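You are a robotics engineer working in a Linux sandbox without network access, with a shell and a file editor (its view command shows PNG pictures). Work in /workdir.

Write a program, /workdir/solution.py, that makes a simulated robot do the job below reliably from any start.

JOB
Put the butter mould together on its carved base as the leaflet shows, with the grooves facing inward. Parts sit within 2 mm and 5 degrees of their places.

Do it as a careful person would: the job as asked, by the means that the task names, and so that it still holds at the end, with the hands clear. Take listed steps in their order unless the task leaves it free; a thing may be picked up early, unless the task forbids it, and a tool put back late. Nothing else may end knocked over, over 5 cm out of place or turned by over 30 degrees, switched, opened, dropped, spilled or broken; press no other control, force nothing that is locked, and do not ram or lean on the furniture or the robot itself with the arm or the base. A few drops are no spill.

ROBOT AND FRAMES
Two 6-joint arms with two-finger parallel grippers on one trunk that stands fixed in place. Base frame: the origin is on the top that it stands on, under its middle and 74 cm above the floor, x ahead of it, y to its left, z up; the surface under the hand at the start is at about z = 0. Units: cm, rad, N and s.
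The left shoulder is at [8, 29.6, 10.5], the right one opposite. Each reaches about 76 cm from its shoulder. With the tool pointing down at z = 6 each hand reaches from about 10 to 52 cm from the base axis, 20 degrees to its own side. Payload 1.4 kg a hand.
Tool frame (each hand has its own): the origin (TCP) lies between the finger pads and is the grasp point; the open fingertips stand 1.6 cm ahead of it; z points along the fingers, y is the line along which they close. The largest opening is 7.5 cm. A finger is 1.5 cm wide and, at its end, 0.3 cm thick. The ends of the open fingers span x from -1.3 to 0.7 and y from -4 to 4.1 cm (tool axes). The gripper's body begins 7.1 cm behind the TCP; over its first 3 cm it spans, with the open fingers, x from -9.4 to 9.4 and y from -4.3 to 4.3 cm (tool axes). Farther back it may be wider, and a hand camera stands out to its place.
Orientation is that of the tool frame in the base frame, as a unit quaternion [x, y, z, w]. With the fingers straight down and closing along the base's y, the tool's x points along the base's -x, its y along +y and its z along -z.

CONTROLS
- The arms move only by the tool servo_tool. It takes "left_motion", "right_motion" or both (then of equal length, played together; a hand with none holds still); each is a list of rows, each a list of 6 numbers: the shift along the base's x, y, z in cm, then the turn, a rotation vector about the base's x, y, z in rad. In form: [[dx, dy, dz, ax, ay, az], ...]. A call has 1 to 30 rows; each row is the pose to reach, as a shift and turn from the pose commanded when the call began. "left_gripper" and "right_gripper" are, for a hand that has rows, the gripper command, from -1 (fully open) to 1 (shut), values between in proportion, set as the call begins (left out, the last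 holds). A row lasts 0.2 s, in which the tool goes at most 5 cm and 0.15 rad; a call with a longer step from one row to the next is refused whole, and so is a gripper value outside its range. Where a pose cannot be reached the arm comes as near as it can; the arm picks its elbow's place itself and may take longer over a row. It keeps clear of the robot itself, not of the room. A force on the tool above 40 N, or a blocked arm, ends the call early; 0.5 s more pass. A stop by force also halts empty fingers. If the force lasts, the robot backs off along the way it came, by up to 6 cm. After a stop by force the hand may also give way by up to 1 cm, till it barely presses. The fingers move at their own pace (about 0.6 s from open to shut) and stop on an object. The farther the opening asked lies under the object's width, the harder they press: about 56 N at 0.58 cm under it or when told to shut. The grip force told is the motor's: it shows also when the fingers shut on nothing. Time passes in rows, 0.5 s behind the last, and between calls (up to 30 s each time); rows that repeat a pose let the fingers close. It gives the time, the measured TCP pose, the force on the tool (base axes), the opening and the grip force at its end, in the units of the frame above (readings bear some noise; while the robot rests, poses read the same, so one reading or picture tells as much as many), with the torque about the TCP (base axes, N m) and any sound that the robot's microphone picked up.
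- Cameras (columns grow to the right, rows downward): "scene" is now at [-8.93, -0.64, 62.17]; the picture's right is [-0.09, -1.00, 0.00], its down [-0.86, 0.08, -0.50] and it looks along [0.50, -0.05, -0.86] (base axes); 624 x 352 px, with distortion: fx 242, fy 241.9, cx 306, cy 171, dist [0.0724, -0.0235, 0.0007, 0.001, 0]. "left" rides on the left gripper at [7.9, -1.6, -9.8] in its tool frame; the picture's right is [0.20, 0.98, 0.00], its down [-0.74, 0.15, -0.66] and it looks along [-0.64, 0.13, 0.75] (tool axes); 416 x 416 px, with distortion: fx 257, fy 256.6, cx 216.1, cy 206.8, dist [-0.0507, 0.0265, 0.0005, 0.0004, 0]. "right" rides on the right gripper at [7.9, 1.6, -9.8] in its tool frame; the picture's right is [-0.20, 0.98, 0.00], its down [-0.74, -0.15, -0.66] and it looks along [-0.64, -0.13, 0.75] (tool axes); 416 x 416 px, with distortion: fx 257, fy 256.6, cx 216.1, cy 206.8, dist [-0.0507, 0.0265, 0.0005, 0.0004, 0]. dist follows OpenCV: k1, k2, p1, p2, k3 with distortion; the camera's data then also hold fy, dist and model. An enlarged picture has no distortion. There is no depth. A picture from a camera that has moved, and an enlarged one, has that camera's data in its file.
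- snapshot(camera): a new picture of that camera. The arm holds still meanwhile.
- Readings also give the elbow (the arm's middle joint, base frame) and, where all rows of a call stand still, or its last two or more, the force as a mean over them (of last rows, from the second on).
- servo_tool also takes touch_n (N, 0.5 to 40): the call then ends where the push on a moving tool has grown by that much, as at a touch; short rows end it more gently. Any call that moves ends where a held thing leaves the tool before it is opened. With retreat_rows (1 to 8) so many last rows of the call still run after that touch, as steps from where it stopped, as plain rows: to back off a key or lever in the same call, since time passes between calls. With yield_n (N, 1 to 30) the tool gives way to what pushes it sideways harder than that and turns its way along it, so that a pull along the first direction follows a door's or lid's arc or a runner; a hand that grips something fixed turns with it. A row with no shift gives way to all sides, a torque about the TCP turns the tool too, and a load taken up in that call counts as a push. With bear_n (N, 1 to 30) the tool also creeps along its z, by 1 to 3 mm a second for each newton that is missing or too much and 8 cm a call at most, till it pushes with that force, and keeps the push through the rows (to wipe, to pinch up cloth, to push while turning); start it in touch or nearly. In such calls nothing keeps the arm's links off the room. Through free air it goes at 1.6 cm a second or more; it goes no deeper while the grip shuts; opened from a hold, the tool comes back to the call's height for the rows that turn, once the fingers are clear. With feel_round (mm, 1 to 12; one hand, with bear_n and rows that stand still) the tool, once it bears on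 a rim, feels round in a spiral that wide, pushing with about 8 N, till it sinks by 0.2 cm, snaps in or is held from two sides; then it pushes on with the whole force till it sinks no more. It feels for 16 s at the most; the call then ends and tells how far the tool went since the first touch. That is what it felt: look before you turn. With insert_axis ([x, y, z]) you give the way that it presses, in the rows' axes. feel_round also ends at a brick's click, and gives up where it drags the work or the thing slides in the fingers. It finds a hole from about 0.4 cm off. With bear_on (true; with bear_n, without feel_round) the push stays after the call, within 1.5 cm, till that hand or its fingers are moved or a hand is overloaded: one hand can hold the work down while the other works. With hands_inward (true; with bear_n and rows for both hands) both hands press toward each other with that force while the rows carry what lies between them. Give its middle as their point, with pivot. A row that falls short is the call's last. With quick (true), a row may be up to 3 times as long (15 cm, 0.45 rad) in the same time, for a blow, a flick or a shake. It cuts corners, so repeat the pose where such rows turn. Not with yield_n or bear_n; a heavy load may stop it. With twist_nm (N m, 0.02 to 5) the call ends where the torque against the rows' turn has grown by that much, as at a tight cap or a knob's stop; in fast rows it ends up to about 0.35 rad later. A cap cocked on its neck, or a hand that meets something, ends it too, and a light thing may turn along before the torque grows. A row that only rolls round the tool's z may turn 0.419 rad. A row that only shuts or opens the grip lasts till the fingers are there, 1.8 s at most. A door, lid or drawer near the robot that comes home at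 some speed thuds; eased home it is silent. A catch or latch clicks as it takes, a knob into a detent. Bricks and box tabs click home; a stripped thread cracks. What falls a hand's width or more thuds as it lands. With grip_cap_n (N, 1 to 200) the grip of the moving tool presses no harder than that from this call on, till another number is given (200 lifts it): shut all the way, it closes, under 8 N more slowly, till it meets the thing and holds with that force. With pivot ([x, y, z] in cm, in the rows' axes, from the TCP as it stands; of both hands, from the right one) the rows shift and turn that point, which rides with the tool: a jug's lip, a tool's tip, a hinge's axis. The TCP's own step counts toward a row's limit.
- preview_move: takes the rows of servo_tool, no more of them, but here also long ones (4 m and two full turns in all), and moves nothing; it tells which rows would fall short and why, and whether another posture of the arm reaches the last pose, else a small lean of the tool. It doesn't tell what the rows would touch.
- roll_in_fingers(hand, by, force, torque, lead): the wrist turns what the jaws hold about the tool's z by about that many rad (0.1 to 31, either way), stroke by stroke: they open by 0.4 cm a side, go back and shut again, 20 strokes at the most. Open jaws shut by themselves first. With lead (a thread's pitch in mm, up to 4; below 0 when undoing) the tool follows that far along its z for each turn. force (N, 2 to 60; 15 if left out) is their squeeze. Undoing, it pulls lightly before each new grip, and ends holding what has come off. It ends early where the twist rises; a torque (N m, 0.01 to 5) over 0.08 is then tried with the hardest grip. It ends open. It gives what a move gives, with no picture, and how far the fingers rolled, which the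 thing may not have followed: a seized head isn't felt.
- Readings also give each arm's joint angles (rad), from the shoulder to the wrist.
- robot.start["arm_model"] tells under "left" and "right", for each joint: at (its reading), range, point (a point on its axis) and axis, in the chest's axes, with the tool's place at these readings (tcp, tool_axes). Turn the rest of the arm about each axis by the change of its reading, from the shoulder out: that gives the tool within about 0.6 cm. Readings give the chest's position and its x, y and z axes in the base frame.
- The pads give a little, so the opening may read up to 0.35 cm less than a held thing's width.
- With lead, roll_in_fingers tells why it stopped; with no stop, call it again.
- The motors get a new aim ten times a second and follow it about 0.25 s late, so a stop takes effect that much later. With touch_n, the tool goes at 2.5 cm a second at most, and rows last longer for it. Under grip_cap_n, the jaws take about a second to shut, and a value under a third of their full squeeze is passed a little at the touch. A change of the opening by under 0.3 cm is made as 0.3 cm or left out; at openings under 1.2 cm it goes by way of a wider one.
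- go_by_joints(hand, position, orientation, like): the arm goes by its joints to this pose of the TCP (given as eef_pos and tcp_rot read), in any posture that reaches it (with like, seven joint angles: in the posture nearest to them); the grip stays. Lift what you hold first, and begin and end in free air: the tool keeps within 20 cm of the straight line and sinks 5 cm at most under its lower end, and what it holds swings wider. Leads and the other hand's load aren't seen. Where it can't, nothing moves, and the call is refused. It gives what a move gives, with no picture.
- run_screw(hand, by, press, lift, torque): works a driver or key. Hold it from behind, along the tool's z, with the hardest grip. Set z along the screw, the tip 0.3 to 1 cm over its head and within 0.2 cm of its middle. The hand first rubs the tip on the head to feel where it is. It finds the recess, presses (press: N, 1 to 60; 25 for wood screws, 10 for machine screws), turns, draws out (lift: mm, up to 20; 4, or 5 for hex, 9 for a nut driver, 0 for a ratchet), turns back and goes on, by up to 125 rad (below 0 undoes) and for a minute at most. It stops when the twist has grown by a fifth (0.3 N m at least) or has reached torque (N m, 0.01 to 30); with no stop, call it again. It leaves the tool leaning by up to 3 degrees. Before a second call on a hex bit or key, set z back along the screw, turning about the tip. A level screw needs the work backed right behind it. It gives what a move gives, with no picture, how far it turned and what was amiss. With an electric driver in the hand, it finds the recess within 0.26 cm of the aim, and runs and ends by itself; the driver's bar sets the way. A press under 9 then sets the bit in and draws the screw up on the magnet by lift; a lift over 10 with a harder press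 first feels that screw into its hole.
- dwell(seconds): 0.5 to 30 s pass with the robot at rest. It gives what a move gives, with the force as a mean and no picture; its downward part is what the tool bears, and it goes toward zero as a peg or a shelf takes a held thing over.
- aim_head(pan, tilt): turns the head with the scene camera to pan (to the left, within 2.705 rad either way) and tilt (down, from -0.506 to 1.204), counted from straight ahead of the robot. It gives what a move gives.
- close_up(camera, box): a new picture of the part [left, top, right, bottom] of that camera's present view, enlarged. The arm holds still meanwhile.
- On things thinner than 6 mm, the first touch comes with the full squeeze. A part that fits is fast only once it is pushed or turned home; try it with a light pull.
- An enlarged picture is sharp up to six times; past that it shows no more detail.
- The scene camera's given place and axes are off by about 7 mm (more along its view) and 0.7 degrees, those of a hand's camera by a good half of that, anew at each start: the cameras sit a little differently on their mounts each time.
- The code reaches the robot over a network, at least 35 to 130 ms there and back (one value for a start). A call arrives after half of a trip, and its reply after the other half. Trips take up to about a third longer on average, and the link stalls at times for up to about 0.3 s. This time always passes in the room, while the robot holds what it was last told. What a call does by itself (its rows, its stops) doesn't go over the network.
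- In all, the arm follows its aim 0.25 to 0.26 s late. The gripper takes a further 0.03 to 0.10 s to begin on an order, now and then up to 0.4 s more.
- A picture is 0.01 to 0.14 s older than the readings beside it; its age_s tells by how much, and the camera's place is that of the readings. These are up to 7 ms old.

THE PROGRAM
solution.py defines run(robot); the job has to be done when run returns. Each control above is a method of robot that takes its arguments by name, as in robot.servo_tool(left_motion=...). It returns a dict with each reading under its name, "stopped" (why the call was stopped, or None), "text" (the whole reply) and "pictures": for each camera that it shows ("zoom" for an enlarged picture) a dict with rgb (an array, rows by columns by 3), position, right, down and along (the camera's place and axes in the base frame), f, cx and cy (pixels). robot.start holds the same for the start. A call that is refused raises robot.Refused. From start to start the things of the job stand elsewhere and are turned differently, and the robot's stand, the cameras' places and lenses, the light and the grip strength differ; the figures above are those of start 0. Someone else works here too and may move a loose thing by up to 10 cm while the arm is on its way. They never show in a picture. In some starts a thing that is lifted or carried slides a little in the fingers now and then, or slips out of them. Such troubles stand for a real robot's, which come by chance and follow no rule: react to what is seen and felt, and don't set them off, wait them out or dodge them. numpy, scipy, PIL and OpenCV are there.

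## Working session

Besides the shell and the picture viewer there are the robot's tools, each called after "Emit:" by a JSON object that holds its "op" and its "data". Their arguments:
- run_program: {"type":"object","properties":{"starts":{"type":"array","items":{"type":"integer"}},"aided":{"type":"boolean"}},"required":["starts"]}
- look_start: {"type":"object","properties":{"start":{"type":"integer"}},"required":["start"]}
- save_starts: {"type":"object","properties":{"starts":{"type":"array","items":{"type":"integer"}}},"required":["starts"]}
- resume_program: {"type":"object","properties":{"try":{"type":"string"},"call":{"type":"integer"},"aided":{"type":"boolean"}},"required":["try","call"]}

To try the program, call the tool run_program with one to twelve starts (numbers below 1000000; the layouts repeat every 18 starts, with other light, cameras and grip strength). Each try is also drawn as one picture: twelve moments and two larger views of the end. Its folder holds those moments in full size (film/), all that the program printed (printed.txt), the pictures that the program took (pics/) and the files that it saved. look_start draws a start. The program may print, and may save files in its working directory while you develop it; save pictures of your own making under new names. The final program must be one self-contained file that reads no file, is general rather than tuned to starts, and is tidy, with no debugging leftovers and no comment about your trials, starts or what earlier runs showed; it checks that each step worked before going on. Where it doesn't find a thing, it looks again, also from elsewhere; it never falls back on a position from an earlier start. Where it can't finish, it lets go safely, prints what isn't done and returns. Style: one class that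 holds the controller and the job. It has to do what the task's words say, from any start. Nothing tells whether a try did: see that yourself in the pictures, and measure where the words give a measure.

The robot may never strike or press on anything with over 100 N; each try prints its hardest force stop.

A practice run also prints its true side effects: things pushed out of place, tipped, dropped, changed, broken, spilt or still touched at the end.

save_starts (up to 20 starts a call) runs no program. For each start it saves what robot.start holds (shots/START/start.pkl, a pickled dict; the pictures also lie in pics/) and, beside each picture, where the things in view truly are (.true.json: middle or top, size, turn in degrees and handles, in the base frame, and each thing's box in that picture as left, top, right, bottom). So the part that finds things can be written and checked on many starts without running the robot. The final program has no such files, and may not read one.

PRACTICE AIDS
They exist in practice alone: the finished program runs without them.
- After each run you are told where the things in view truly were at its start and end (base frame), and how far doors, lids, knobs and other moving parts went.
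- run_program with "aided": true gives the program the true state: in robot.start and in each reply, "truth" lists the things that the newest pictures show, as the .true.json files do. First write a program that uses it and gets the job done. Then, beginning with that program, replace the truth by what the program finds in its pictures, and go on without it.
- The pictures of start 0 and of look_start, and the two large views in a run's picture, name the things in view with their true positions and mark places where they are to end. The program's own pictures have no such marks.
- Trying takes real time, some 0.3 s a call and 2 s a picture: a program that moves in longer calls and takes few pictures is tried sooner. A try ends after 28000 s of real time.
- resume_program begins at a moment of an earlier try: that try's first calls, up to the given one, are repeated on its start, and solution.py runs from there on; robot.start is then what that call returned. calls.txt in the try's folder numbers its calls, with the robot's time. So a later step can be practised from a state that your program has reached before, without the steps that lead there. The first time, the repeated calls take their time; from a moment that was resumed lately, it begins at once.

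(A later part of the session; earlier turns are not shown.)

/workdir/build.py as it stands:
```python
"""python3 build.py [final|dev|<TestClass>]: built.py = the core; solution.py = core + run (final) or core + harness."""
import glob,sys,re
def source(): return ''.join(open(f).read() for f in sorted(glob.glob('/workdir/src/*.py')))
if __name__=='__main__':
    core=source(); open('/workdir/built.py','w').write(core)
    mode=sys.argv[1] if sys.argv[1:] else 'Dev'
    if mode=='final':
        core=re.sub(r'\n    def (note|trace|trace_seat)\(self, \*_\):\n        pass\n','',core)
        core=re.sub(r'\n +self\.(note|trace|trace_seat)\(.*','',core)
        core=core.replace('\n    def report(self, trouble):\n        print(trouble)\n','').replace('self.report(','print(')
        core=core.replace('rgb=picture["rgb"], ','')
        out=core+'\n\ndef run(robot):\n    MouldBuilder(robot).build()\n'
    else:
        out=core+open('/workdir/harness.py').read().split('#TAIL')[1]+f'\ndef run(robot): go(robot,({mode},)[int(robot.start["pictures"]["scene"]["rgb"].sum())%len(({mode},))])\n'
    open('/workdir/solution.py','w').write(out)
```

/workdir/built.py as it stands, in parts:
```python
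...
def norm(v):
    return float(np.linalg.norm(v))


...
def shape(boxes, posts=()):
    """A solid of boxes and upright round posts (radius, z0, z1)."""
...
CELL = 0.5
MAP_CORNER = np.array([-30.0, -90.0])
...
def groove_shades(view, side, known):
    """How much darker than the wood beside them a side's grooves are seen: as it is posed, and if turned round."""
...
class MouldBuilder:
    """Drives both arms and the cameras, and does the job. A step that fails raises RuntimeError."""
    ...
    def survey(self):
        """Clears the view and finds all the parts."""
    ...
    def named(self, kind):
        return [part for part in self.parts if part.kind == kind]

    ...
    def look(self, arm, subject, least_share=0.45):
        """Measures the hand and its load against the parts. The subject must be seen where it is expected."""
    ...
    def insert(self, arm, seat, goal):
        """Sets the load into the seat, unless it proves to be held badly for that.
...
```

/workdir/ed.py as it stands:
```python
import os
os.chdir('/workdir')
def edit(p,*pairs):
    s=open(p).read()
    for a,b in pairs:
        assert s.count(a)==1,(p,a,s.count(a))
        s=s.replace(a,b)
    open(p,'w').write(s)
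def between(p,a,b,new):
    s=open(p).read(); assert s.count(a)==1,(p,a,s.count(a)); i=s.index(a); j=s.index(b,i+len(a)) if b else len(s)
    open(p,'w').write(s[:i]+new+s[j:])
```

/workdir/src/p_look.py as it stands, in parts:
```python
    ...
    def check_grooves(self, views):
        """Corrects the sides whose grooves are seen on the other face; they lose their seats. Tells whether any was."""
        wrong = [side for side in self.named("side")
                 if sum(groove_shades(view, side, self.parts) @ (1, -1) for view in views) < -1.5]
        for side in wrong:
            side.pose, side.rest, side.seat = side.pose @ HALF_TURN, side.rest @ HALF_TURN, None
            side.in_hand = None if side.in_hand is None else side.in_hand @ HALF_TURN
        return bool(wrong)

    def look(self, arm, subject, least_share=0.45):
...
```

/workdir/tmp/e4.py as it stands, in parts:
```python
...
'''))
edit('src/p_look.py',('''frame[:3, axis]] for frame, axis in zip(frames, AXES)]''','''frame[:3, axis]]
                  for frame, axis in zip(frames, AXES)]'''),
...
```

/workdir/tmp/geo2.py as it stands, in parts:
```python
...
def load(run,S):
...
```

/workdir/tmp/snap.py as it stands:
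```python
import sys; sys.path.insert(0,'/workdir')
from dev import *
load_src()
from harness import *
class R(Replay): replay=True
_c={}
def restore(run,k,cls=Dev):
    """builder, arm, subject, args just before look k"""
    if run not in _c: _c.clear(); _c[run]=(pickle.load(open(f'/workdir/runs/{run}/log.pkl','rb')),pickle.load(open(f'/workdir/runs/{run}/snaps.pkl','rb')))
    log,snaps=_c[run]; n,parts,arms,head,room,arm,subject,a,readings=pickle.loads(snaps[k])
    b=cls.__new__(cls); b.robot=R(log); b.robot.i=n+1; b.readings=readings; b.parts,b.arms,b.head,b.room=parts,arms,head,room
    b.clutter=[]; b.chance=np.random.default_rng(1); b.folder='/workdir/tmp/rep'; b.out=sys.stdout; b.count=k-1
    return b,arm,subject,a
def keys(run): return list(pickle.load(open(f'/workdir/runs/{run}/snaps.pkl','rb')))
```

Emit:
{"op": "run_program", "data": {"starts": [205,206,207,208,209,210,211,212,213,214,215,216]}}

```text
start 205: the program ran to its end; ended at 432 s after 319 calls; force stops 0; side effects: none; picture: runs/025_start205/film.png
truly, at the start (base frame, cm): carved mould base middle [44.6, 20.7, 1.1], turned -28.0 degrees; grooved mould side middle [51.3, 50.1, 3.1], turned -113.0 degrees; mould end board middle [18.7, 23.8, 2.7], turned -144.0 degrees; brass tie middle [37.3, 3.5, 1.3], turned -164.0 degrees; grooved mould side middle [63.1, 32.1, 3.1], turned -161.0 degrees; mould end board middle [25.8, 2.9, 2.7], turned -113.0 degrees; brass tie middle [31.2, 10.2, 1.3], turned -33.0 degrees; butter plunger middle [30.3, 37.6, 4.2], turned 122.0 degrees; glazed butter bowl middle [23.5, -36.3, 3.6], turned 135.0 degrees; butter mould leaflet middle [60.0, 0.9, 13.3], turned -137.0 degrees
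truly, at the end (base frame, cm): carved mould base middle [44.4, 22.7, 1.1], turned -38.0 degrees; grooved mould side middle [42.1, 19.8, 4.5], turned -38.0 degrees; mould end board middle [49.0, 19.1, 4.9], turned 142.0 degrees; brass tie middle [38.6, 27.3, 7.1], turned -38.0 degrees; grooved mould side middle [46.7, 25.6, 4.5], turned 142.0 degrees; mould end board middle [39.9, 26.3, 4.9], turned -38.0 degrees; brass tie middle [50.3, 18.1, 7.1], turned -38.0 degrees; butter plunger middle [44.4, 22.7, 6.4], turned 142.0 degrees; glazed butter bowl middle [23.5, -36.3, 3.6], turned 135.0 degrees
a plunger has been moved
The butter mould is put together.

start 206: the program ran to its end; ended at 924 s after 618 calls; force stops 0; side effects: none; picture: runs/025_start206/film.png
truly, at the start (base frame, cm): carved mould base middle [46.7, -16.8, 1.1], turned 33.0 degrees; grooved mould side middle [18.5, -17.1, 3.1], turned -35.0 degrees; mould end board middle [30.4, -31.6, 2.7], turned -69.0 degrees; brass tie middle [27.8, -15.8, 1.3], turned 9.0 degrees; grooved mould side middle [19.3, -4.8, 3.1], turned -82.0 degrees; mould end board middle [47.8, -40.2, 2.7], turned -41.0 degrees; brass tie middle [54.7, -47.1, 1.3], turned 84.0 degrees; butter plunger middle [27.3, 12.1, 4.2], turned 89.0 degrees; coarse salt crock middle [21.2, 45.3, 6.0], turned -30.0 degrees; butter mould leaflet middle [61.9, 1.6, 13.3], turned -43.0 degrees
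truly, at the end (base frame, cm): carved mould base middle [44.6, -19.9, 1.1], turned 42.0 degrees; grooved mould side middle [47.1, -22.7, 4.5], turned 42.0 degrees; mould end board middle [40.2, -23.8, 4.9], turned -138.0 degrees; brass tie middle [50.1, -15.0, 7.1], turned -138.0 degrees; grooved mould side middle [42.1, -17.2, 4.5], turned -138.0 degrees; mould end board middle [48.9, -16.0, 4.9], turned 42.0 degrees; brass tie middle [39.1, -24.8, 7.1], turned 42.0 degrees; butter plunger middle [44.5, -20.0, 6.4], turned 42.0 degrees; coarse salt crock middle [21.2, 45.3, 6.0], turned -30.0 degrees
a side has its grooves on the other face
a side has its grooves on the other face
The butter mould is put together.

start 207: the program ran to its end; ended at 1334 s after 917 calls; force stops 0; side effects: none; picture: runs/025_start207/film.png
truly, at the start (base frame, cm): carved mould base middle [36.8, -3.8, 1.1], turned 146.0 degrees; grooved mould side middle [10.4, 2.0, 3.1], turned -51.0 degrees; mould end board middle [32.3, -30.7, 2.7], turned -30.0 degrees; brass tie middle [56.2, -33.2, 1.3], turned 77.0 degrees; grooved mould side middle [13.3, 5.8, 3.1], turned -45.0 degrees; mould end board middle [40.6, -33.6, 2.7], turned -5.0 degrees; brass tie middle [24.0, -10.2, 1.3], turned -172.0 degrees; butter plunger middle [21.6, 11.3, 4.2], turned -127.0 degrees; butter mould leaflet middle [49.9, 14.5, 13.3], turned -46.0 degrees; coarse salt crock middle [14.1, 52.3, 6.0], turned -30.0 degrees
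truly, at the end (base frame, cm): carved mould base middle [36.9, -3.8, 1.1], turned 146.0 degrees; grooved mould side middle [39.0, -0.7, 4.5], turned 145.0 degrees; mould end board middle [32.1, -0.4, 4.9], turned -34.0 degrees; brass tie middle [30.8, 0.4, 7.1], turned 146.0 degrees; grooved mould side middle [34.8, -6.8, 4.5], turned -34.0 degrees; mould end board middle [41.7, -7.0, 4.9], turned 146.0 degrees; brass tie middle [43.0, -7.9, 7.1], turned 146.0 degrees; butter plunger middle [37.0, -3.8, 6.4], turned 146.0 degrees; coarse salt crock middle [14.1, 52.3, 6.0], turned -30.0 degrees; butter mould leaflet middle [49.9, 14.5, 13.3], turned -46.0 degrees
a side has its grooves on the other face
a side has its grooves on the other face
a side has its grooves on the other face
the tie slipped out of the fingers
a side has its grooves on the other face
the plunger slipped out of the fingers
The butter mould is put together.

start 208: the program ran to its end; ended at 429 s after 276 calls; force stops 0; side effects: none; picture: runs/025_start208/film.png
truly, at the start (base frame, cm): carved mould base middle [31.8, -18.2, 1.1], turned -116.0 degrees; grooved mould side middle [12.1, -10.0, 3.1], turned -76.0 degrees; mould end board middle [48.6, -21.0, 2.7], turned -77.0 degrees; brass tie middle [45.5, -8.0, 1.3], turned -149.0 degrees; grooved mould side middle [14.6, 2.4, 3.1], turned -29.0 degrees; mould end board middle [41.5, -30.1, 2.7], turned -4.0 degrees; brass tie middle [56.5, -15.4, 1.3], turned 174.0 degrees; butter plunger middle [21.9, 15.8, 4.2], turned 86.0 degrees; butter mould leaflet middle [53.2, 11.2, 13.3], turned -46.0 degrees; coarse salt crock middle [14.1, 52.3, 6.0], turned -30.0 degrees
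truly, at the end (base frame, cm): carved mould base middle [31.8, -18.2, 1.1], turned -116.0 degrees; grooved mould side middle [28.5, -16.6, 4.5], turned -116.0 degrees; mould end board middle [34.4, -13.0, 4.9], turned -116.0 degrees; brass tie middle [28.5, -24.9, 7.1], turned 64.0 degrees; grooved mould side middle [35.1, -19.8, 4.5], turned 64.0 degrees; mould end board middle [29.2, -23.5, 4.9], turned -116.0 degrees; brass tie middle [35.1, -11.6, 7.1], turned 64.0 degrees; butter plunger middle [31.8, -18.2, 6.4], turned 64.0 degrees; coarse salt crock middle [14.1, 52.3, 6.0], turned -30.0 degrees
The butter mould is put together.

start 209: the program ran to its end; ended at 380 s after 262 calls; force stops 0; side effects: none; picture: runs/025_start209/film.png
truly, at the start (base frame, cm): carved mould base middle [39.1, -14.5, 1.1], turned -78.0 degrees; grooved mould side middle [14.1, -4.1, 3.1], turned -37.0 degrees; mould end board middle [44.6, -30.6, 2.7], turned -71.0 degrees; brass tie middle [44.3, -40.3, 1.3], turned -125.0 degrees; grooved mould side middle [20.3, -2.5, 3.1], turned -50.0 degrees; mould end board middle [56.0, -30.3, 2.7], turned -7.0 degrees; brass tie middle [65.7, -36.7, 1.3], turned -114.0 degrees; butter plunger middle [29.5, 3.7, 4.2], turned 135.0 degrees; coarse salt crock middle [21.2, 45.3, 6.0], turned -30.0 degrees; butter mould leaflet middle [62.6, -1.8, 13.3], turned -51.0 degrees
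truly, at the end (base frame, cm): carved mould base middle [39.0, -14.4, 1.1], turned -78.0 degrees; grooved mould side middle [35.4, -15.2, 4.5], turned -78.0 degrees; mould end board middle [40.2, -20.2, 4.9], turned -78.0 degrees; brass tie middle [40.6, -21.7, 7.1], turned -78.0 degrees; grooved mould side middle [42.7, -13.7, 4.5], turned 102.0 degrees; mould end board middle [38.0, -8.7, 4.9], turned -78.0 degrees; brass tie middle [37.6, -7.2, 7.1], turned -78.0 degrees; butter plunger middle [39.2, -14.5, 6.4], turned 101.0 degrees; coarse salt crock middle [21.2, 45.3, 6.0], turned -30.0 degrees
The butter mould is put together.

start 210: the program ran to its end; ended at 391 s after 272 calls; force stops 0; side effects: none; picture: runs/025_start210/film.png
truly, at the start (base frame, cm): carved mould base middle [43.6, 18.6, 1.1], turned 121.0 degrees; grooved mould side middle [43.6, 40.6, 3.1], turned -118.0 degrees; mould end board middle [35.3, 6.5, 2.7], turned -172.0 degrees; brass tie middle [34.8, -4.4, 1.3], turned 69.0 degrees; grooved mould side middle [59.8, 33.7, 3.1], turned -136.0 degrees; mould end board middle [28.7, 11.5, 2.7], turned -132.0 degrees; brass tie middle [19.4, 14.9, 1.3], turned -33.0 degrees; butter plunger middle [64.1, 24.8, 4.2], turned -177.0 degrees; glazed butter bowl middle [23.5, -43.3, 3.6], turned 135.0 degrees; butter mould leaflet middle [61.5, -3.4, 13.3], turned -136.0 degrees
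truly, at the end (base frame, cm): carved mould base middle [43.6, 18.6, 1.1], turned 121.0 degrees; grooved mould side middle [40.4, 16.7, 4.5], turned -59.0 degrees; mould end board middle [40.6, 23.5, 4.9], turned -59.0 degrees; brass tie middle [47.3, 12.2, 7.1], turned 121.0 degrees; grooved mould side middle [46.8, 20.5, 4.5], turned 121.0 degrees; mould end board middle [46.6, 13.6, 4.9], turned -59.0 degrees; brass tie middle [39.8, 24.9, 7.1], turned 121.0 degrees; butter plunger middle [43.5, 18.6, 6.4], turned 121.0 degrees; glazed butter bowl middle [23.5, -43.3, 3.6], turned 135.0 degrees
The butter mould is put together.

start 211: the program ran to its end; ended at 408 s after 266 calls; force stops 0; side effects: none; picture: runs/025_start211/film.png
truly, at the start (base frame, cm): carved mould base middle [36.3, -24.2, 1.1], turned -176.0 degrees; grooved mould side middle [12.3, -15.1, 3.1], turned -43.0 degrees; mould end board middle [49.2, -33.6, 2.7], turned -33.0 degrees; brass tie middle [57.1, -19.1, 1.3], turned -22.0 degrees; grooved mould side middle [21.9, 1.0, 3.1], turned -38.0 degrees; mould end board middle [58.6, -35.2, 2.7], turned -30.0 degrees; brass tie middle [37.6, -2.7, 1.3], turned 46.0 degrees; butter plunger middle [25.6, 10.7, 4.2], turned -34.0 degrees; coarse salt crock middle [21.2, 45.3, 6.0], turned -30.0 degrees; butter mould leaflet middle [59.5, 6.0, 13.3], turned -46.0 degrees
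truly, at the end (base frame, cm): carved mould base middle [36.3, -24.2, 1.1], turned -176.0 degrees; grooved mould side middle [36.1, -20.5, 4.5], turned -176.0 degrees; mould end board middle [42.1, -23.9, 4.9], turned 3.0 degrees; brass tie middle [28.9, -24.6, 7.1], turned 3.0 degrees; grooved mould side middle [36.5, -27.9, 4.5], turned 4.0 degrees; mould end board middle [30.5, -24.6, 4.9], turned 4.0 degrees; brass tie middle [43.7, -23.7, 7.1], turned -177.0 degrees; butter plunger middle [36.4, -24.2, 6.4], turned 3.0 degrees; coarse salt crock middle [21.2, 45.3, 6.0], turned -30.0 degrees
The butter mould is put together.

start 212: the program ran to its end; ended at 3215 s after 2350 calls; force stops 0; side effects: none; picture: runs/025_start212/film.png
truly, at the start (base frame, cm): carved mould base middle [41.4, -13.8, 1.1], turned -150.0 degrees; grooved mould side middle [16.5, -9.5, 3.1], turned -34.0 degrees; mould end board middle [37.1, -34.8, 2.7], turned -65.0 degrees; brass tie middle [56.2, -21.5, 1.3], turned -38.0 degrees; grooved mould side middle [20.4, -1.4, 3.1], turned -45.0 degrees; mould end board middle [54.9, -36.6, 2.7], turned -69.0 degrees; brass tie middle [67.2, -28.6, 1.3], turned 66.0 degrees; butter plunger middle [31.2, 3.4, 4.2], turned -108.0 degrees; coarse salt crock middle [21.2, 45.3, 6.0], turned -30.0 degrees; butter mould leaflet middle [60.7, 4.7, 13.3], turned -46.0 degrees
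truly, at the end (base frame, cm): carved mould base middle [39.0, -17.1, 1.1], turned -131.0 degrees; grooved mould side middle [41.8, -19.5, 4.5], turned 49.0 degrees; mould end board middle [35.3, -21.5, 4.9], turned 49.0 degrees; brass tie middle [21.7, 9.0, 4.8], turned 94.0 degrees; grooved mould side middle [36.2, -14.6, 4.5], turned -131.0 degrees; mould end board middle [42.8, -12.7, 4.9], turned -131.0 degrees; brass tie middle [43.8, -11.4, 7.1], turned 49.0 degrees; butter plunger middle [41.5, -51.2, 4.2], turned 178.0 degrees; coarse salt crock middle [21.2, 45.5, 6.0], turned -28.0 degrees
a side has its grooves on the other face
a side has its grooves on the other face
a side has its grooves on the other face
a side has its grooves on the other face
the tie slipped out of the fingers
a side has its grooves on the other face
a side has its grooves on the other face
a side has its grooves on the other face
a side has its grooves on the other face
the board slipped out of the fingers
the plunger slipped out of the fingers
a plunger has been moved
a side has its grooves on the other face
the tie slipped out of the fingers
a side has its grooves on the other face
the right hand does not see the parts where they were
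the tie does not go in
the tie does not go in
the right hand does not see the parts where they were
a tie has rolled over
the right hand does not see the parts where they were
cannot find: tie
cannot find: tie
cannot find: tie
cannot find: tie
cannot find: tie
cannot find: tie
cannot find: tie
the right hand does not see the parts where they were
no way to take the tie
Not done: 1 x side, 1 x tie, 1 x plunger

start 213: the program ran to its end; ended at 405 s after 288 calls; force stops 0; side effects: none; picture: runs/025_start213/film.png
truly, at the start (base frame, cm): carved mould base middle [37.8, -15.7, 1.1], turned 150.0 degrees; grooved mould side middle [13.4, -7.4, 3.1], turned -35.0 degrees; mould end board middle [50.6, -28.9, 2.7], turned -84.0 degrees; brass tie middle [71.2, -26.7, 1.3], turned 63.0 degrees; grooved mould side middle [19.7, 1.8, 3.1], turned -36.0 degrees; mould end board middle [39.9, -37.6, 2.7], turned -72.0 degrees; brass tie middle [60.6, -34.8, 1.3], turned -139.0 degrees; butter plunger middle [31.9, 5.5, 4.2], turned -25.0 degrees; coarse salt crock middle [21.2, 45.3, 6.0], turned -30.0 degrees; butter mould leaflet middle [56.7, 6.8, 13.3], turned -41.0 degrees
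truly, at the end (base frame, cm): carved mould base middle [37.8, -15.7, 1.1], turned 150.0 degrees; grooved mould side middle [35.9, -18.8, 4.5], turned -30.0 degrees; mould end board middle [42.8, -18.6, 4.9], turned -30.0 degrees; brass tie middle [44.1, -19.4, 7.1], turned 150.0 degrees; grooved mould side middle [39.6, -12.4, 4.5], turned 150.0 degrees; mould end board middle [32.8, -12.7, 4.9], turned -30.0 degrees; brass tie middle [31.3, -11.9, 7.1], turned -30.0 degrees; butter plunger middle [37.8, -15.7, 6.4], turned -30.0 degrees; coarse salt crock middle [21.2, 45.3, 6.0], turned -30.0 degrees
The butter mould is put together.

start 214: the program ran to its end; ended at 774 s after 562 calls; force stops 0; side effects: none; picture: runs/025_start214/film.png
truly, at the start (base frame, cm): carved mould base middle [41.6, 10.4, 1.1], turned -88.0 degrees; grooved mould side middle [42.8, 45.0, 3.1], turned -134.0 degrees; mould end board middle [19.6, 10.4, 2.7], turned -155.0 degrees; brass tie middle [24.1, 27.5, 1.3], turned -93.0 degrees; grooved mould side middle [56.9, 35.2, 3.1], turned -123.0 degrees; mould end board middle [29.6, -0.6, 2.7], turned -145.0 degrees; brass tie middle [12.9, -0.7, 1.3], turned 158.0 degrees; butter plunger middle [59.7, 21.2, 4.2], turned 157.0 degrees; glazed butter bowl middle [23.5, -43.3, 3.6], turned 135.0 degrees; butter mould leaflet middle [60.2, -5.8, 13.3], turned -135.0 degrees
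truly, at the end (base frame, cm): carved mould base middle [41.6, 10.4, 1.1], turned -87.0 degrees; grooved mould side middle [37.9, 10.2, 4.5], turned -88.0 degrees; mould end board middle [41.3, 16.3, 4.9], turned -87.0 degrees; brass tie middle [41.2, 17.8, 7.1], turned -87.0 degrees; grooved mould side middle [45.3, 10.6, 4.5], turned 93.0 degrees; mould end board middle [41.8, 4.6, 4.9], turned -87.0 degrees; brass tie middle [41.9, 3.1, 7.1], turned -88.0 degrees; butter plunger middle [41.6, 10.5, 6.4], turned 93.0 degrees; glazed butter bowl middle [23.5, -43.3, 3.6], turned 135.0 degrees
a side has its grooves on the other face
the left hand does not see the parts where they were
a side has its grooves on the other face
the tie slipped out of the fingers
The butter mould is put together.

start 215: the program ran to its end; ended at 496 s after 353 calls; force stops 0; side effects: none; picture: runs/025_start215/film.png
truly, at the start (base frame, cm): carved mould base middle [43.1, -11.7, 1.1], turned 33.0 degrees; grooved mould side middle [15.3, -14.1, 3.1], turned -31.0 degrees; mould end board middle [42.8, -32.9, 2.7], turned -39.0 degrees; brass tie middle [55.3, -17.7, 1.3], turned 159.0 degrees; grooved mould side middle [30.3, 10.9, 3.1], turned -22.0 degrees; mould end board middle [60.5, -36.1, 2.7], turned -56.0 degrees; brass tie middle [73.6, -30.9, 1.3], turned 68.0 degrees; butter plunger middle [26.2, -26.2, 4.2], turned 96.0 degrees; coarse salt crock middle [21.2, 45.3, 6.0], turned -30.0 degrees; butter mould leaflet middle [63.7, 2.2, 13.3], turned -44.0 degrees
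truly, at the end (base frame, cm): carved mould base middle [41.8, -13.6, 1.1], turned 53.0 degrees; grooved mould side middle [38.9, -11.4, 4.5], turned -127.0 degrees; mould end board middle [38.3, -18.2, 4.9], turned -127.0 degrees; brass tie middle [37.3, -19.5, 7.1], turned 53.0 degrees; grooved mould side middle [44.7, -15.8, 4.5], turned 53.0 degrees; mould end board middle [45.3, -8.9, 4.9], turned -127.0 degrees; brass tie middle [46.3, -7.6, 7.1], turned 53.0 degrees; butter plunger middle [41.9, -13.5, 6.4], turned 53.0 degrees; coarse salt crock middle [21.2, 45.3, 6.0], turned -30.0 degrees
the plunger slipped out of the fingers
the plunger slipped out of the fingers
a plunger has been moved
The butter mould is put together.

start 216: the program ran to its end; ended at 410 s after 283 calls; force stops 0; side effects: none; picture: runs/025_start216/film.png
truly, at the start (base frame, cm): carved mould base middle [33.6, -8.9, 1.1], turned -9.0 degrees; grooved mould side middle [12.6, -14.0, 3.1], turned -41.0 degrees; mould end board middle [23.5, -25.0, 2.7], turned -60.0 degrees; brass tie middle [50.4, -23.1, 1.3], turned 14.0 degrees; grooved mould side middle [12.3, 7.9, 3.1], turned -15.0 degrees; mould end board middle [27.3, -29.7, 2.7], turned -10.0 degrees; brass tie middle [63.9, -19.1, 1.3], turned 180.0 degrees; butter plunger middle [25.7, 12.9, 4.2], turned -161.0 degrees; butter mould leaflet middle [55.2, 11.3, 13.3], turned -43.0 degrees; coarse salt crock middle [14.1, 52.3, 6.0], turned -30.0 degrees
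truly, at the end (base frame, cm): carved mould base middle [33.6, -8.9, 1.1], turned -9.0 degrees; grooved mould side middle [34.2, -5.3, 4.5], turned 171.0 degrees; mould end board middle [27.9, -8.0, 4.9], turned -9.0 degrees; brass tie middle [40.9, -10.1, 7.1], turned 171.0 degrees; grooved mould side middle [33.0, -12.6, 4.5], turned -9.0 degrees; mould end board middle [39.3, -9.8, 4.9], turned 171.0 degrees; brass tie middle [26.3, -7.7, 7.1], turned 171.0 degrees; butter plunger middle [33.6, -9.0, 6.4], turned 171.0 degrees; coarse salt crock middle [14.1, 52.3, 6.0], turned -30.0 degrees
a plunger has been moved
The butter mould is put together.
```

```bash
cd /workdir && python3 build.py Dev && cat > tmp/t_late.py <<'E'
exec(open('/workdir/tmp/snap.py').read())
import glob
class Q(Dev):
    def note(s,*a): pass
    def check_grooves(s,views):
        s.lead=[[groove_shades(v,p,s.parts) for v in views] for p in s.named('side')]; return False
out=[]
for path in sorted(glob.glob('/workdir/runs/02[12]_start*')):
    run=path.split('/')[-1]
    if int(run[-3:])%2!=int(sys.argv[1]): continue
    for k in keys(run):
        b,arm,part,a=restore(run,k,Q); b.lead=[]
        stage=[p.kind for p in b.parts if p.on_base]
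        try: MouldBuilder.look(b,arm,part,*a)
        except RuntimeError: pass
        for n,l in enumerate(b.lead): out.append((run,k,len(stage),arm.load.kind if arm.load else None,part.kind,b.named('side')[n].on_base,np.array(l)))
pickle.dump(out,open(f'/workdir/tmp/late{sys.argv[1]}.pkl','wb'))
E
(OMP_NUM_THREADS=1 timeout 570 python3 tmp/t_late.py 0 > tmp/o0.txt 2>&1 & sleep 2; OMP_NUM_THREADS=1 timeout 570 python3 tmp/t_late.py 1 > tmp/o1.txt 2>&1; wait); cat tmp/o0.txt tmp/o1.txt; python3 - <<'E'
import pickle,numpy as np
np.set_printoptions(precision=1,suppress=True)
out=pickle.load(open('/workdir/tmp/late0.pkl','rb'))+pickle.load(open('/workdir/tmp/late1.pkl','rb'))
for st in range(8):
    m=sorted(((o[6]@(1,-1)).sum(),o[0][-3:],o[1],o[3],o[6].ravel().tolist()) for o in out if o[2]==st)
    print(st,len(m),' '.join(f'{a:.1f}@{b}/{c},{d},{np.array(e)}' for a,b,c,d,e in m[:4]))
E
```

```text
0 322 0.0@101/3,side,[0. 0. 0. 0.] 0.0@101/4,side,[0. 0. 0. 0.] 0.0@101/5,side,[0. 0. 0. 0.] 0.0@101/6,side,[0. 0. 0. 0.]
1 376 0.0@100/8,None,[0. 0.] 0.0@101/7,None,[0. 0. 0. 0.] 0.0@101/8,None,[0. 0.] 0.0@101/9,None,[0. 0.]
2 346 0.0@100/16,None,[0. 0.] 0.0@101/15,None,[0. 0.] 0.0@101/16,None,[0. 0.] 0.0@104/19,None,[0. 0.]
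3 356 -1.0@123/27,board,[ 0.   0.  -0.8  0.2] -0.9@113/28,board,[-0.4 -0.2 -1.  -0.2] -0.5@113/27,board,[-0.4 -0.1 -0.4 -0.2] -0.4@116/30,board,[-0.4  0.  -0.4 -0.4]
4 354 -1.9@106/46,None,[-0.8  0.9 -0.8 -0.6] -1.8@122/38,tie,[-0.4  1.2 -0.4 -0.2] -1.7@111/28,None,[-0.8  0.5 -0.8 -0.5] -1.5@108/31,tie,[-0.4  1.  -0.4 -0.3]
5 486 -2.6@116/43,tie,[-0.4  1.2 -0.8  0.1] -2.4@106/59,tie,[ 0.   1.2 -0.4  0.8] -2.4@112/35,None,[-0.4  0.3 -0.8  0.8] -2.3@116/42,tie,[-0.4  1.3 -0.8 -0.1]
6 362 -2.0@113/55,plunger,[-0.6  0.6 -0.4  0.3] -1.4@105/54,plunger,[-0.8 -0.3 -0.4  0.5] -1.3@108/45,plunger,[-0.4  0.4 -0.8 -0.3] -1.3@113/49,None,[-0.6 -0.3 -0.8  0.2]
7 54 -2.0@106/67,None,[-0.4  0.3 -0.8  0.5] -1.4@123/55,None,[-0.8 -0.1 -0.4  0.4] -1.4@105/55,None,[-0.8 -0.2 -0.4  0.4] -1.1@115/67,None,[-0.8 -0.2 -0.8 -0.3]
```

```bash
cd /workdir && cat > tmp/e5.py <<'E'
import sys; sys.path.insert(0,'/workdir')
from ed import *
edit('src/p_look.py',('''        """Corrects the sides whose grooves are seen on the other face; they lose their seats. Tells whether any was."""
        wrong = [side for side in self.named("side")
                 if sum(groove_shades(view, side, self.parts) @ (1, -1) for view in views) < -1.5]
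''','''        """While the grooves are empty: corrects the sides that show them on the other face, and gives those sides."""
        empty = not any(board.on_base for board in self.named("board"))
        wrong = [side for side in self.named("side")
                 if empty and sum(groove_shades(view, side, self.parts) @ (1, -1) for view in views) < -1.5]
'''),('        return bool(wrong)\n','        return wrong\n'))
E
python3 tmp/e5.py; ls runs/025_start212 runs/025_start212/film | head -40; ls runs/025_start212/pics | wc -l; head -5 runs/025_start215/calls.txt; grep -n -i -E "left the|slip|lost|leaves" runs/025_start215/calls.txt | head; grep -n -i -E "stop" runs/025_start212/calls.txt | head -20
```

```text
runs/025_start212:
calls.txt
film
film.png
pics
printed.txt
solution.py

runs/025_start212/film:
00_0s.png
01_2103s.png
02_2460s.png
03_2703s.png
04_3043s.png
05_3072s.png
06_3091s.png
07_3115s.png
08_3151s.png
09_3173s.png
10_3189s.png
11_3215s.png
2030
1 2.2 s servo_tool
2 4.6 s servo_tool
3 6.7 s servo_tool
4 8.7 s servo_tool
5 10.1 s aim_head
```

View /workdir/runs/025_start212/film.png

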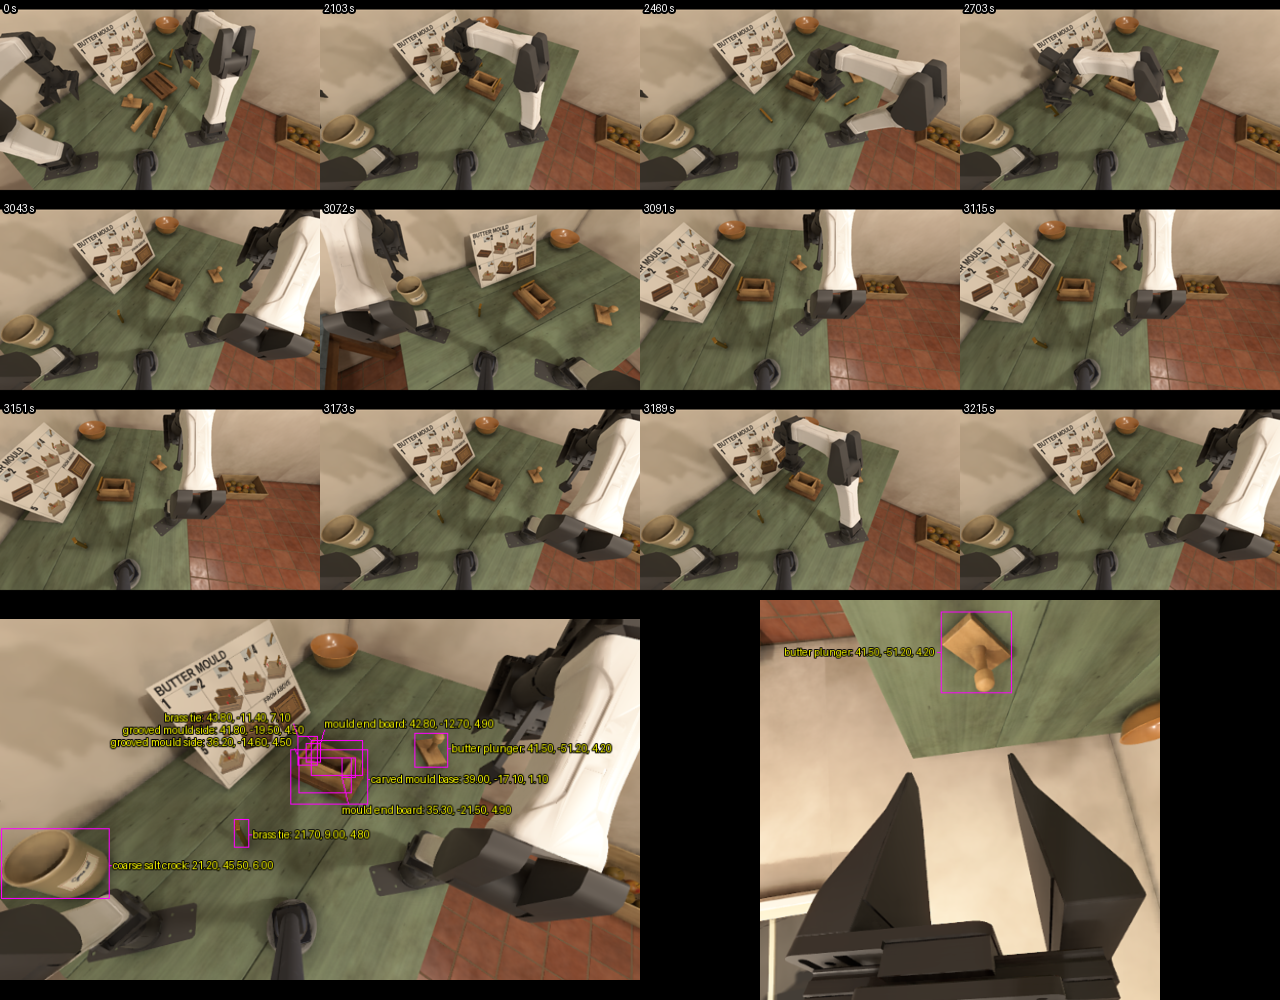

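```bash
cd /workdir; ls runs/025_start212/pics | sed -n '1,12p;2000,2030p' | tr '\n' ' '; grep -h -o -E "(crock|bowl|leaflet)[^;]*" runs/02[1-5]*/printed.txt | head -3; cat runs/025_start212/printed.txt | head -3; python3 - <<'E'
import json,glob,collections
c=collections.Counter()
for f in sorted(glob.glob('/workdir/shots/*/pics/*scene*.true.json')+glob.glob('/workdir/shots/*/*scene*.true.json')):
    d=json.load(open(f)); d=d if isinstance(d,list) else list(d.values())[0]
    s=int(f.split('/')[3])
    if s<18: print(s,[(o['name'].split()[-1],o['centre'],o.get('size')) for o in d if o['name'].split()[-1] not in('base','side','board','tie','plunger','leaflet')],[o['centre'][:2] for o in d if o['name'].endswith('base')])
E
```

```text
000_left.json 000_left.png 000_right.json 000_right.png 000_scene.json 000_scene.png 007_scene.json 007_scene.png 009_scene.json 009_scene.png 011_scene.json 011_scene.png 967_right.png 972_right.json 972_right.png 976_scene.json 976_scene.png 977_right.json 977_right.png 978_zoom.json 978_zoom.png 981_scene.json 981_scene.png 982_zoom.json 982_zoom.png 983_zoom.json 983_zoom.png 984_zoom.json 984_zoom.png 985_zoom.json 985_zoom.png 986_zoom.json 986_zoom.png 989_scene.json 989_scene.png 990_right.json 990_right.png 991_zoom.json 991_zoom.png 994_right.json 994_right.png 995_zoom.json 995_zoom.png a side has its grooves on the other face
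a side has its grooves on the other face
a side has its grooves on the other faceTraceback (most recent call last):
  File "<stdin>", line 6, in <module>
TypeError: 'float' object is not iterable
```

```bash
cd /workdir && ls shots | tr '\n' ' '; ls shots/3 shots/3/pics; python3 - <<'E'
import json,glob
f=sorted(glob.glob('/workdir/shots/3/**/*scene*.true.json',recursive=True))[0]
d=json.load(open(f)); print(str(d)[:700])
E
```

```text
0 1 10 11 12 13 14 15 16 17 2 3 4 5 6 7 8 9 shots/3:
pics
start.pkl

shots/3/pics:
000_left.json
000_left.png
000_left.true.json
000_right.json
000_right.png
000_right.true.json
000_scene.json
000_scene.png
000_scene.true.json
{'time_s': 0.0, 'things': [{'name': 'carved mould base', 'centre': [36.5, -16.7, 1.1], 'size': [19.6, 12.8, 2.2], 'yaw': -141.0, 'tilt': 0, 'foot_top_z': [0.0, 2.2], 'box': [253, 131, 330, 189]}, {'name': 'grooved mould side', 'centre': [17.8, -9.7, 3.1], 'size': [16.0, 1.4, 6.2], 'yaw': -30.0, 'tilt': 0, 'foot_top_z': [0.0, 6.2], 'box': [282, 184, 299, 253]}, {'name': 'mould end board', 'centre': [46.2, -36.6, 2.7], 'size': [0.8, 6.9, 5.4], 'yaw': -75.0, 'tilt': 0, 'foot_top_z': [0.0, 5.4], 'box': [329, 103, 347, 127]}, {'name': 'brass tie', 'centre': [74.4, -30.3, 1.3], 'size': [1.1, 9.7, 2.6], 'yaw': -99.0, 'tilt': 0, 'foot_top_z': [0.0, 2.6], 'box': [287, 64, 295, 86]}, {'name': 'grooved
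```

```bash
cd /workdir && python3 build.py Dev && cat > tmp/t_map.py <<'E'
exec(open('/workdir/tmp/snap.py').read())
import glob,json
class Q(Dev):
    def say(s,*a): pass
for s in range(18):
    d=json.load(open(f'/workdir/shots/{s}/pics/000_scene.true.json'))['things']
    print(s,[(o['name'].split()[-1],o['centre'],o.get('size')) for o in d if o['name'].split()[-1] not in('base','side','board','tie','plunger','leaflet')],[o['centre'][:2] for o in d if o['name'].endswith('base')])
ims=[]
for st in (100,102,105,106,108,111):
    b=Q(R(pickle.load(open(f'/workdir/runs/021_start{st}/log.pkl','rb'))))
    got={}
    import built
    old=built.table_outline
    built.table_outline=lambda l:(got.update(l=l),old(l))[1]
    b.survey(); built.table_outline=old
    l=got['l']; im=np.zeros(l.shape[:2]+(3,),np.uint8); im[l[...,0]]=(60,140,60); im[l[...,3]]=(0,0,200); im[l[...,1]]=(220,220,220); im[l[...,2]]=(0,60,120)
    im[cv2.morphologyEx(b.table,cv2.MORPH_GRADIENT,np.ones((2,2)))>0]=(255,255,0)
    for a in b.arms: cv2.circle(im,tuple(((a.home[:2,3]-MAP_CORNER)/CELL).astype(int)),4,(255,0,255),-1)
    ims.append(cv2.resize(im.transpose(1,0,2)[::-1,::-1],None,fx=1.5,fy=1.5))
cv2.imwrite('/workdir/tmp/a.png',np.vstack([np.hstack(ims[:3]),np.hstack(ims[3:])]))
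E
python3 tmp/t_map.py
```

```text
0 [('crock', [14.1, 52.3, 6.0], [11.0, 11.0, 12.0])] [[33.6, -8.9]]
1 [('bowl', [23.5, -43.3, 3.6], [20.0, 20.0, 7.2])] [[30.2, 32.6]]
2 [('crock', [14.1, 45.3, 6.0], [11.0, 11.0, 12.0])] [[34.4, -16.7]]
3 [('crock', [21.2, 45.3, 6.0], [11.0, 11.0, 12.0])] [[36.5, -16.7]]
4 [('crock', [21.2, 45.3, 6.0], [11.0, 11.0, 12.0])] [[30.3, -27.0]]
5 [('crock', [21.2, 45.3, 6.0], [11.0, 11.0, 12.0])] [[42.4, -12.8]]
6 [('crock', [10.6, 48.8, 6.0], [11.0, 11.0, 12.0])] [[25.4, -9.6]]
7 [('bowl', [23.5, -36.3, 3.6], [20.0, 20.0, 7.2])] [[44.6, 20.7]]
8 [('crock', [21.2, 45.3, 6.0], [11.0, 11.0, 12.0])] [[46.7, -16.8]]
9 [('crock', [14.1, 52.3, 6.0], [11.0, 11.0, 12.0])] [[36.8, -3.8]]
10 [('crock', [14.1, 52.3, 6.0], [11.0, 11.0, 12.0])] [[31.8, -18.2]]
11 [('crock', [21.2, 45.3, 6.0], [11.0, 11.0, 12.0])] [[39.1, -14.5]]
12 [('bowl', [23.5, -43.3, 3.6], [20.0, 20.0, 7.2])] [[43.6, 18.6]]
13 [('crock', [21.2, 45.3, 6.0], [11.0, 11.0, 12.0])] [[36.3, -24.2]]
14 [('crock', [21.2, 45.3, 6.0], [11.0, 11.0, 12.0])] [[41.4, -13.8]]
15 [('crock', [21.2, 45.3, 6.0], [11.0, 11.0, 12.0])] [[37.8, -15.7]]
16 [('bowl', [23.5, -43.3, 3.6], [20.0, 20.0, 7.2])] [[41.6, 10.4]]
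17 [('crock', [21.2, 45.3, 6.0], [11.0, 11.0, 12.0])] [[43.1, -11.7]]
```

View /workdir/tmp/a.png

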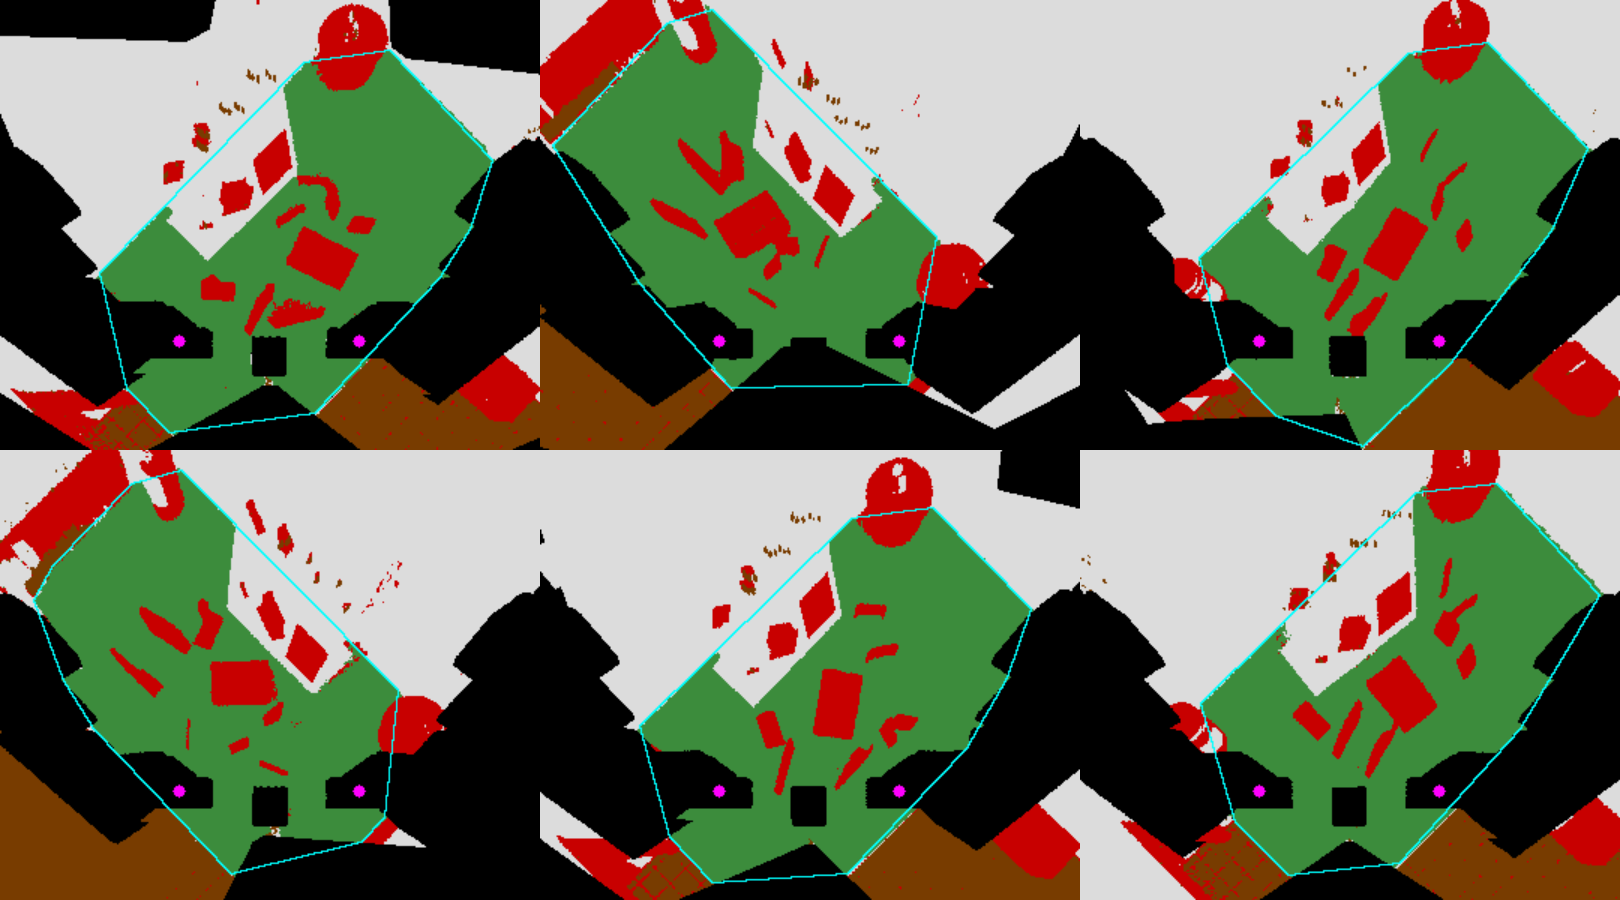

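```bash
cd /workdir && python3 - <<'E'
import cv2,glob,json,numpy as np
fs=sorted(glob.glob('runs/025_start212/pics/*_scene.png'),key=lambda f:int(f.split('/')[-1].split('_')[0]))
ref=None; last=None; a0=json.load(open(fs[0][:-3]+'json'))
print(list(a0)); 
for f in fs[3:]:
    j=json.load(open(f[:-3]+'json'))
    if np.linalg.norm(np.subtract(j['along'],a0['along']))>.02: continue
    im=cv2.imread(f,0).astype(np.float32)
    if ref is None: ref=im; continue
    t=ref[205:275,15:110]; r=cv2.matchTemplate(im[200:280,10:115],t,cv2.TM_CCOEFF_NORMED); _,m,_,(x,y)=cv2.minMaxLoc(r)
    if m<.9 or not(0<x<10 and 0<y<10): continue
    dx=x-5+.5*(r[y,x+1]-r[y,x-1])/(2*r[y,x]-r[y,x+1]-r[y,x-1]); dy=y-5+.5*(r[y+1,x]-r[y-1,x])/(2*r[y,x]-r[y+1,x]-r[y-1,x])
    if last is None or abs(dx-last[0])+abs(dy-last[1])>.3: print(f.split('/')[-1],round(m,3),round(dx,2),round(dy,2),'prev',prev if last else None)
    last=(dx,dy); prev=f.split('/')[-1]
for f in sorted(glob.glob('runs/025_start212/pics/*_left.json'),key=lambda f:int(f.split('/')[-1].split('_')[0])):
    print(f.split('/')[-1][:-10],np.round(json.load(open(f))['position']),end='; ')
E
```

```text
['position', 'right', 'down', 'along', 'f', 'cx', 'cy', 'fy', 'dist', 'model', 'age_s']
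012_scene.png 0.996 -0.01 -0.01 prev None
1978_scene.png 0.968 -1.32 -0.29 prev 1942_scene.png
2194_scene.png 0.971 -0.32 -1.06 prev 2175_scene.png
2219_scene.png 0.97 -1.23 -0.28 prev 2200_scene.png
2300_scene.png 0.97 -0.17 -0.89 prev 2278_scene.png
2322_scene.png 0.974 -1.12 -0.01 prev 2300_scene.png
000 [23. 28. 23.]; 1950 [19.  7. 21.]; 1953 [19.  6. 13.]; 1963 [28. 29. 31.]; 1965 [29. 28. 22.]; 1972 [29. 29. 24.]; 
```

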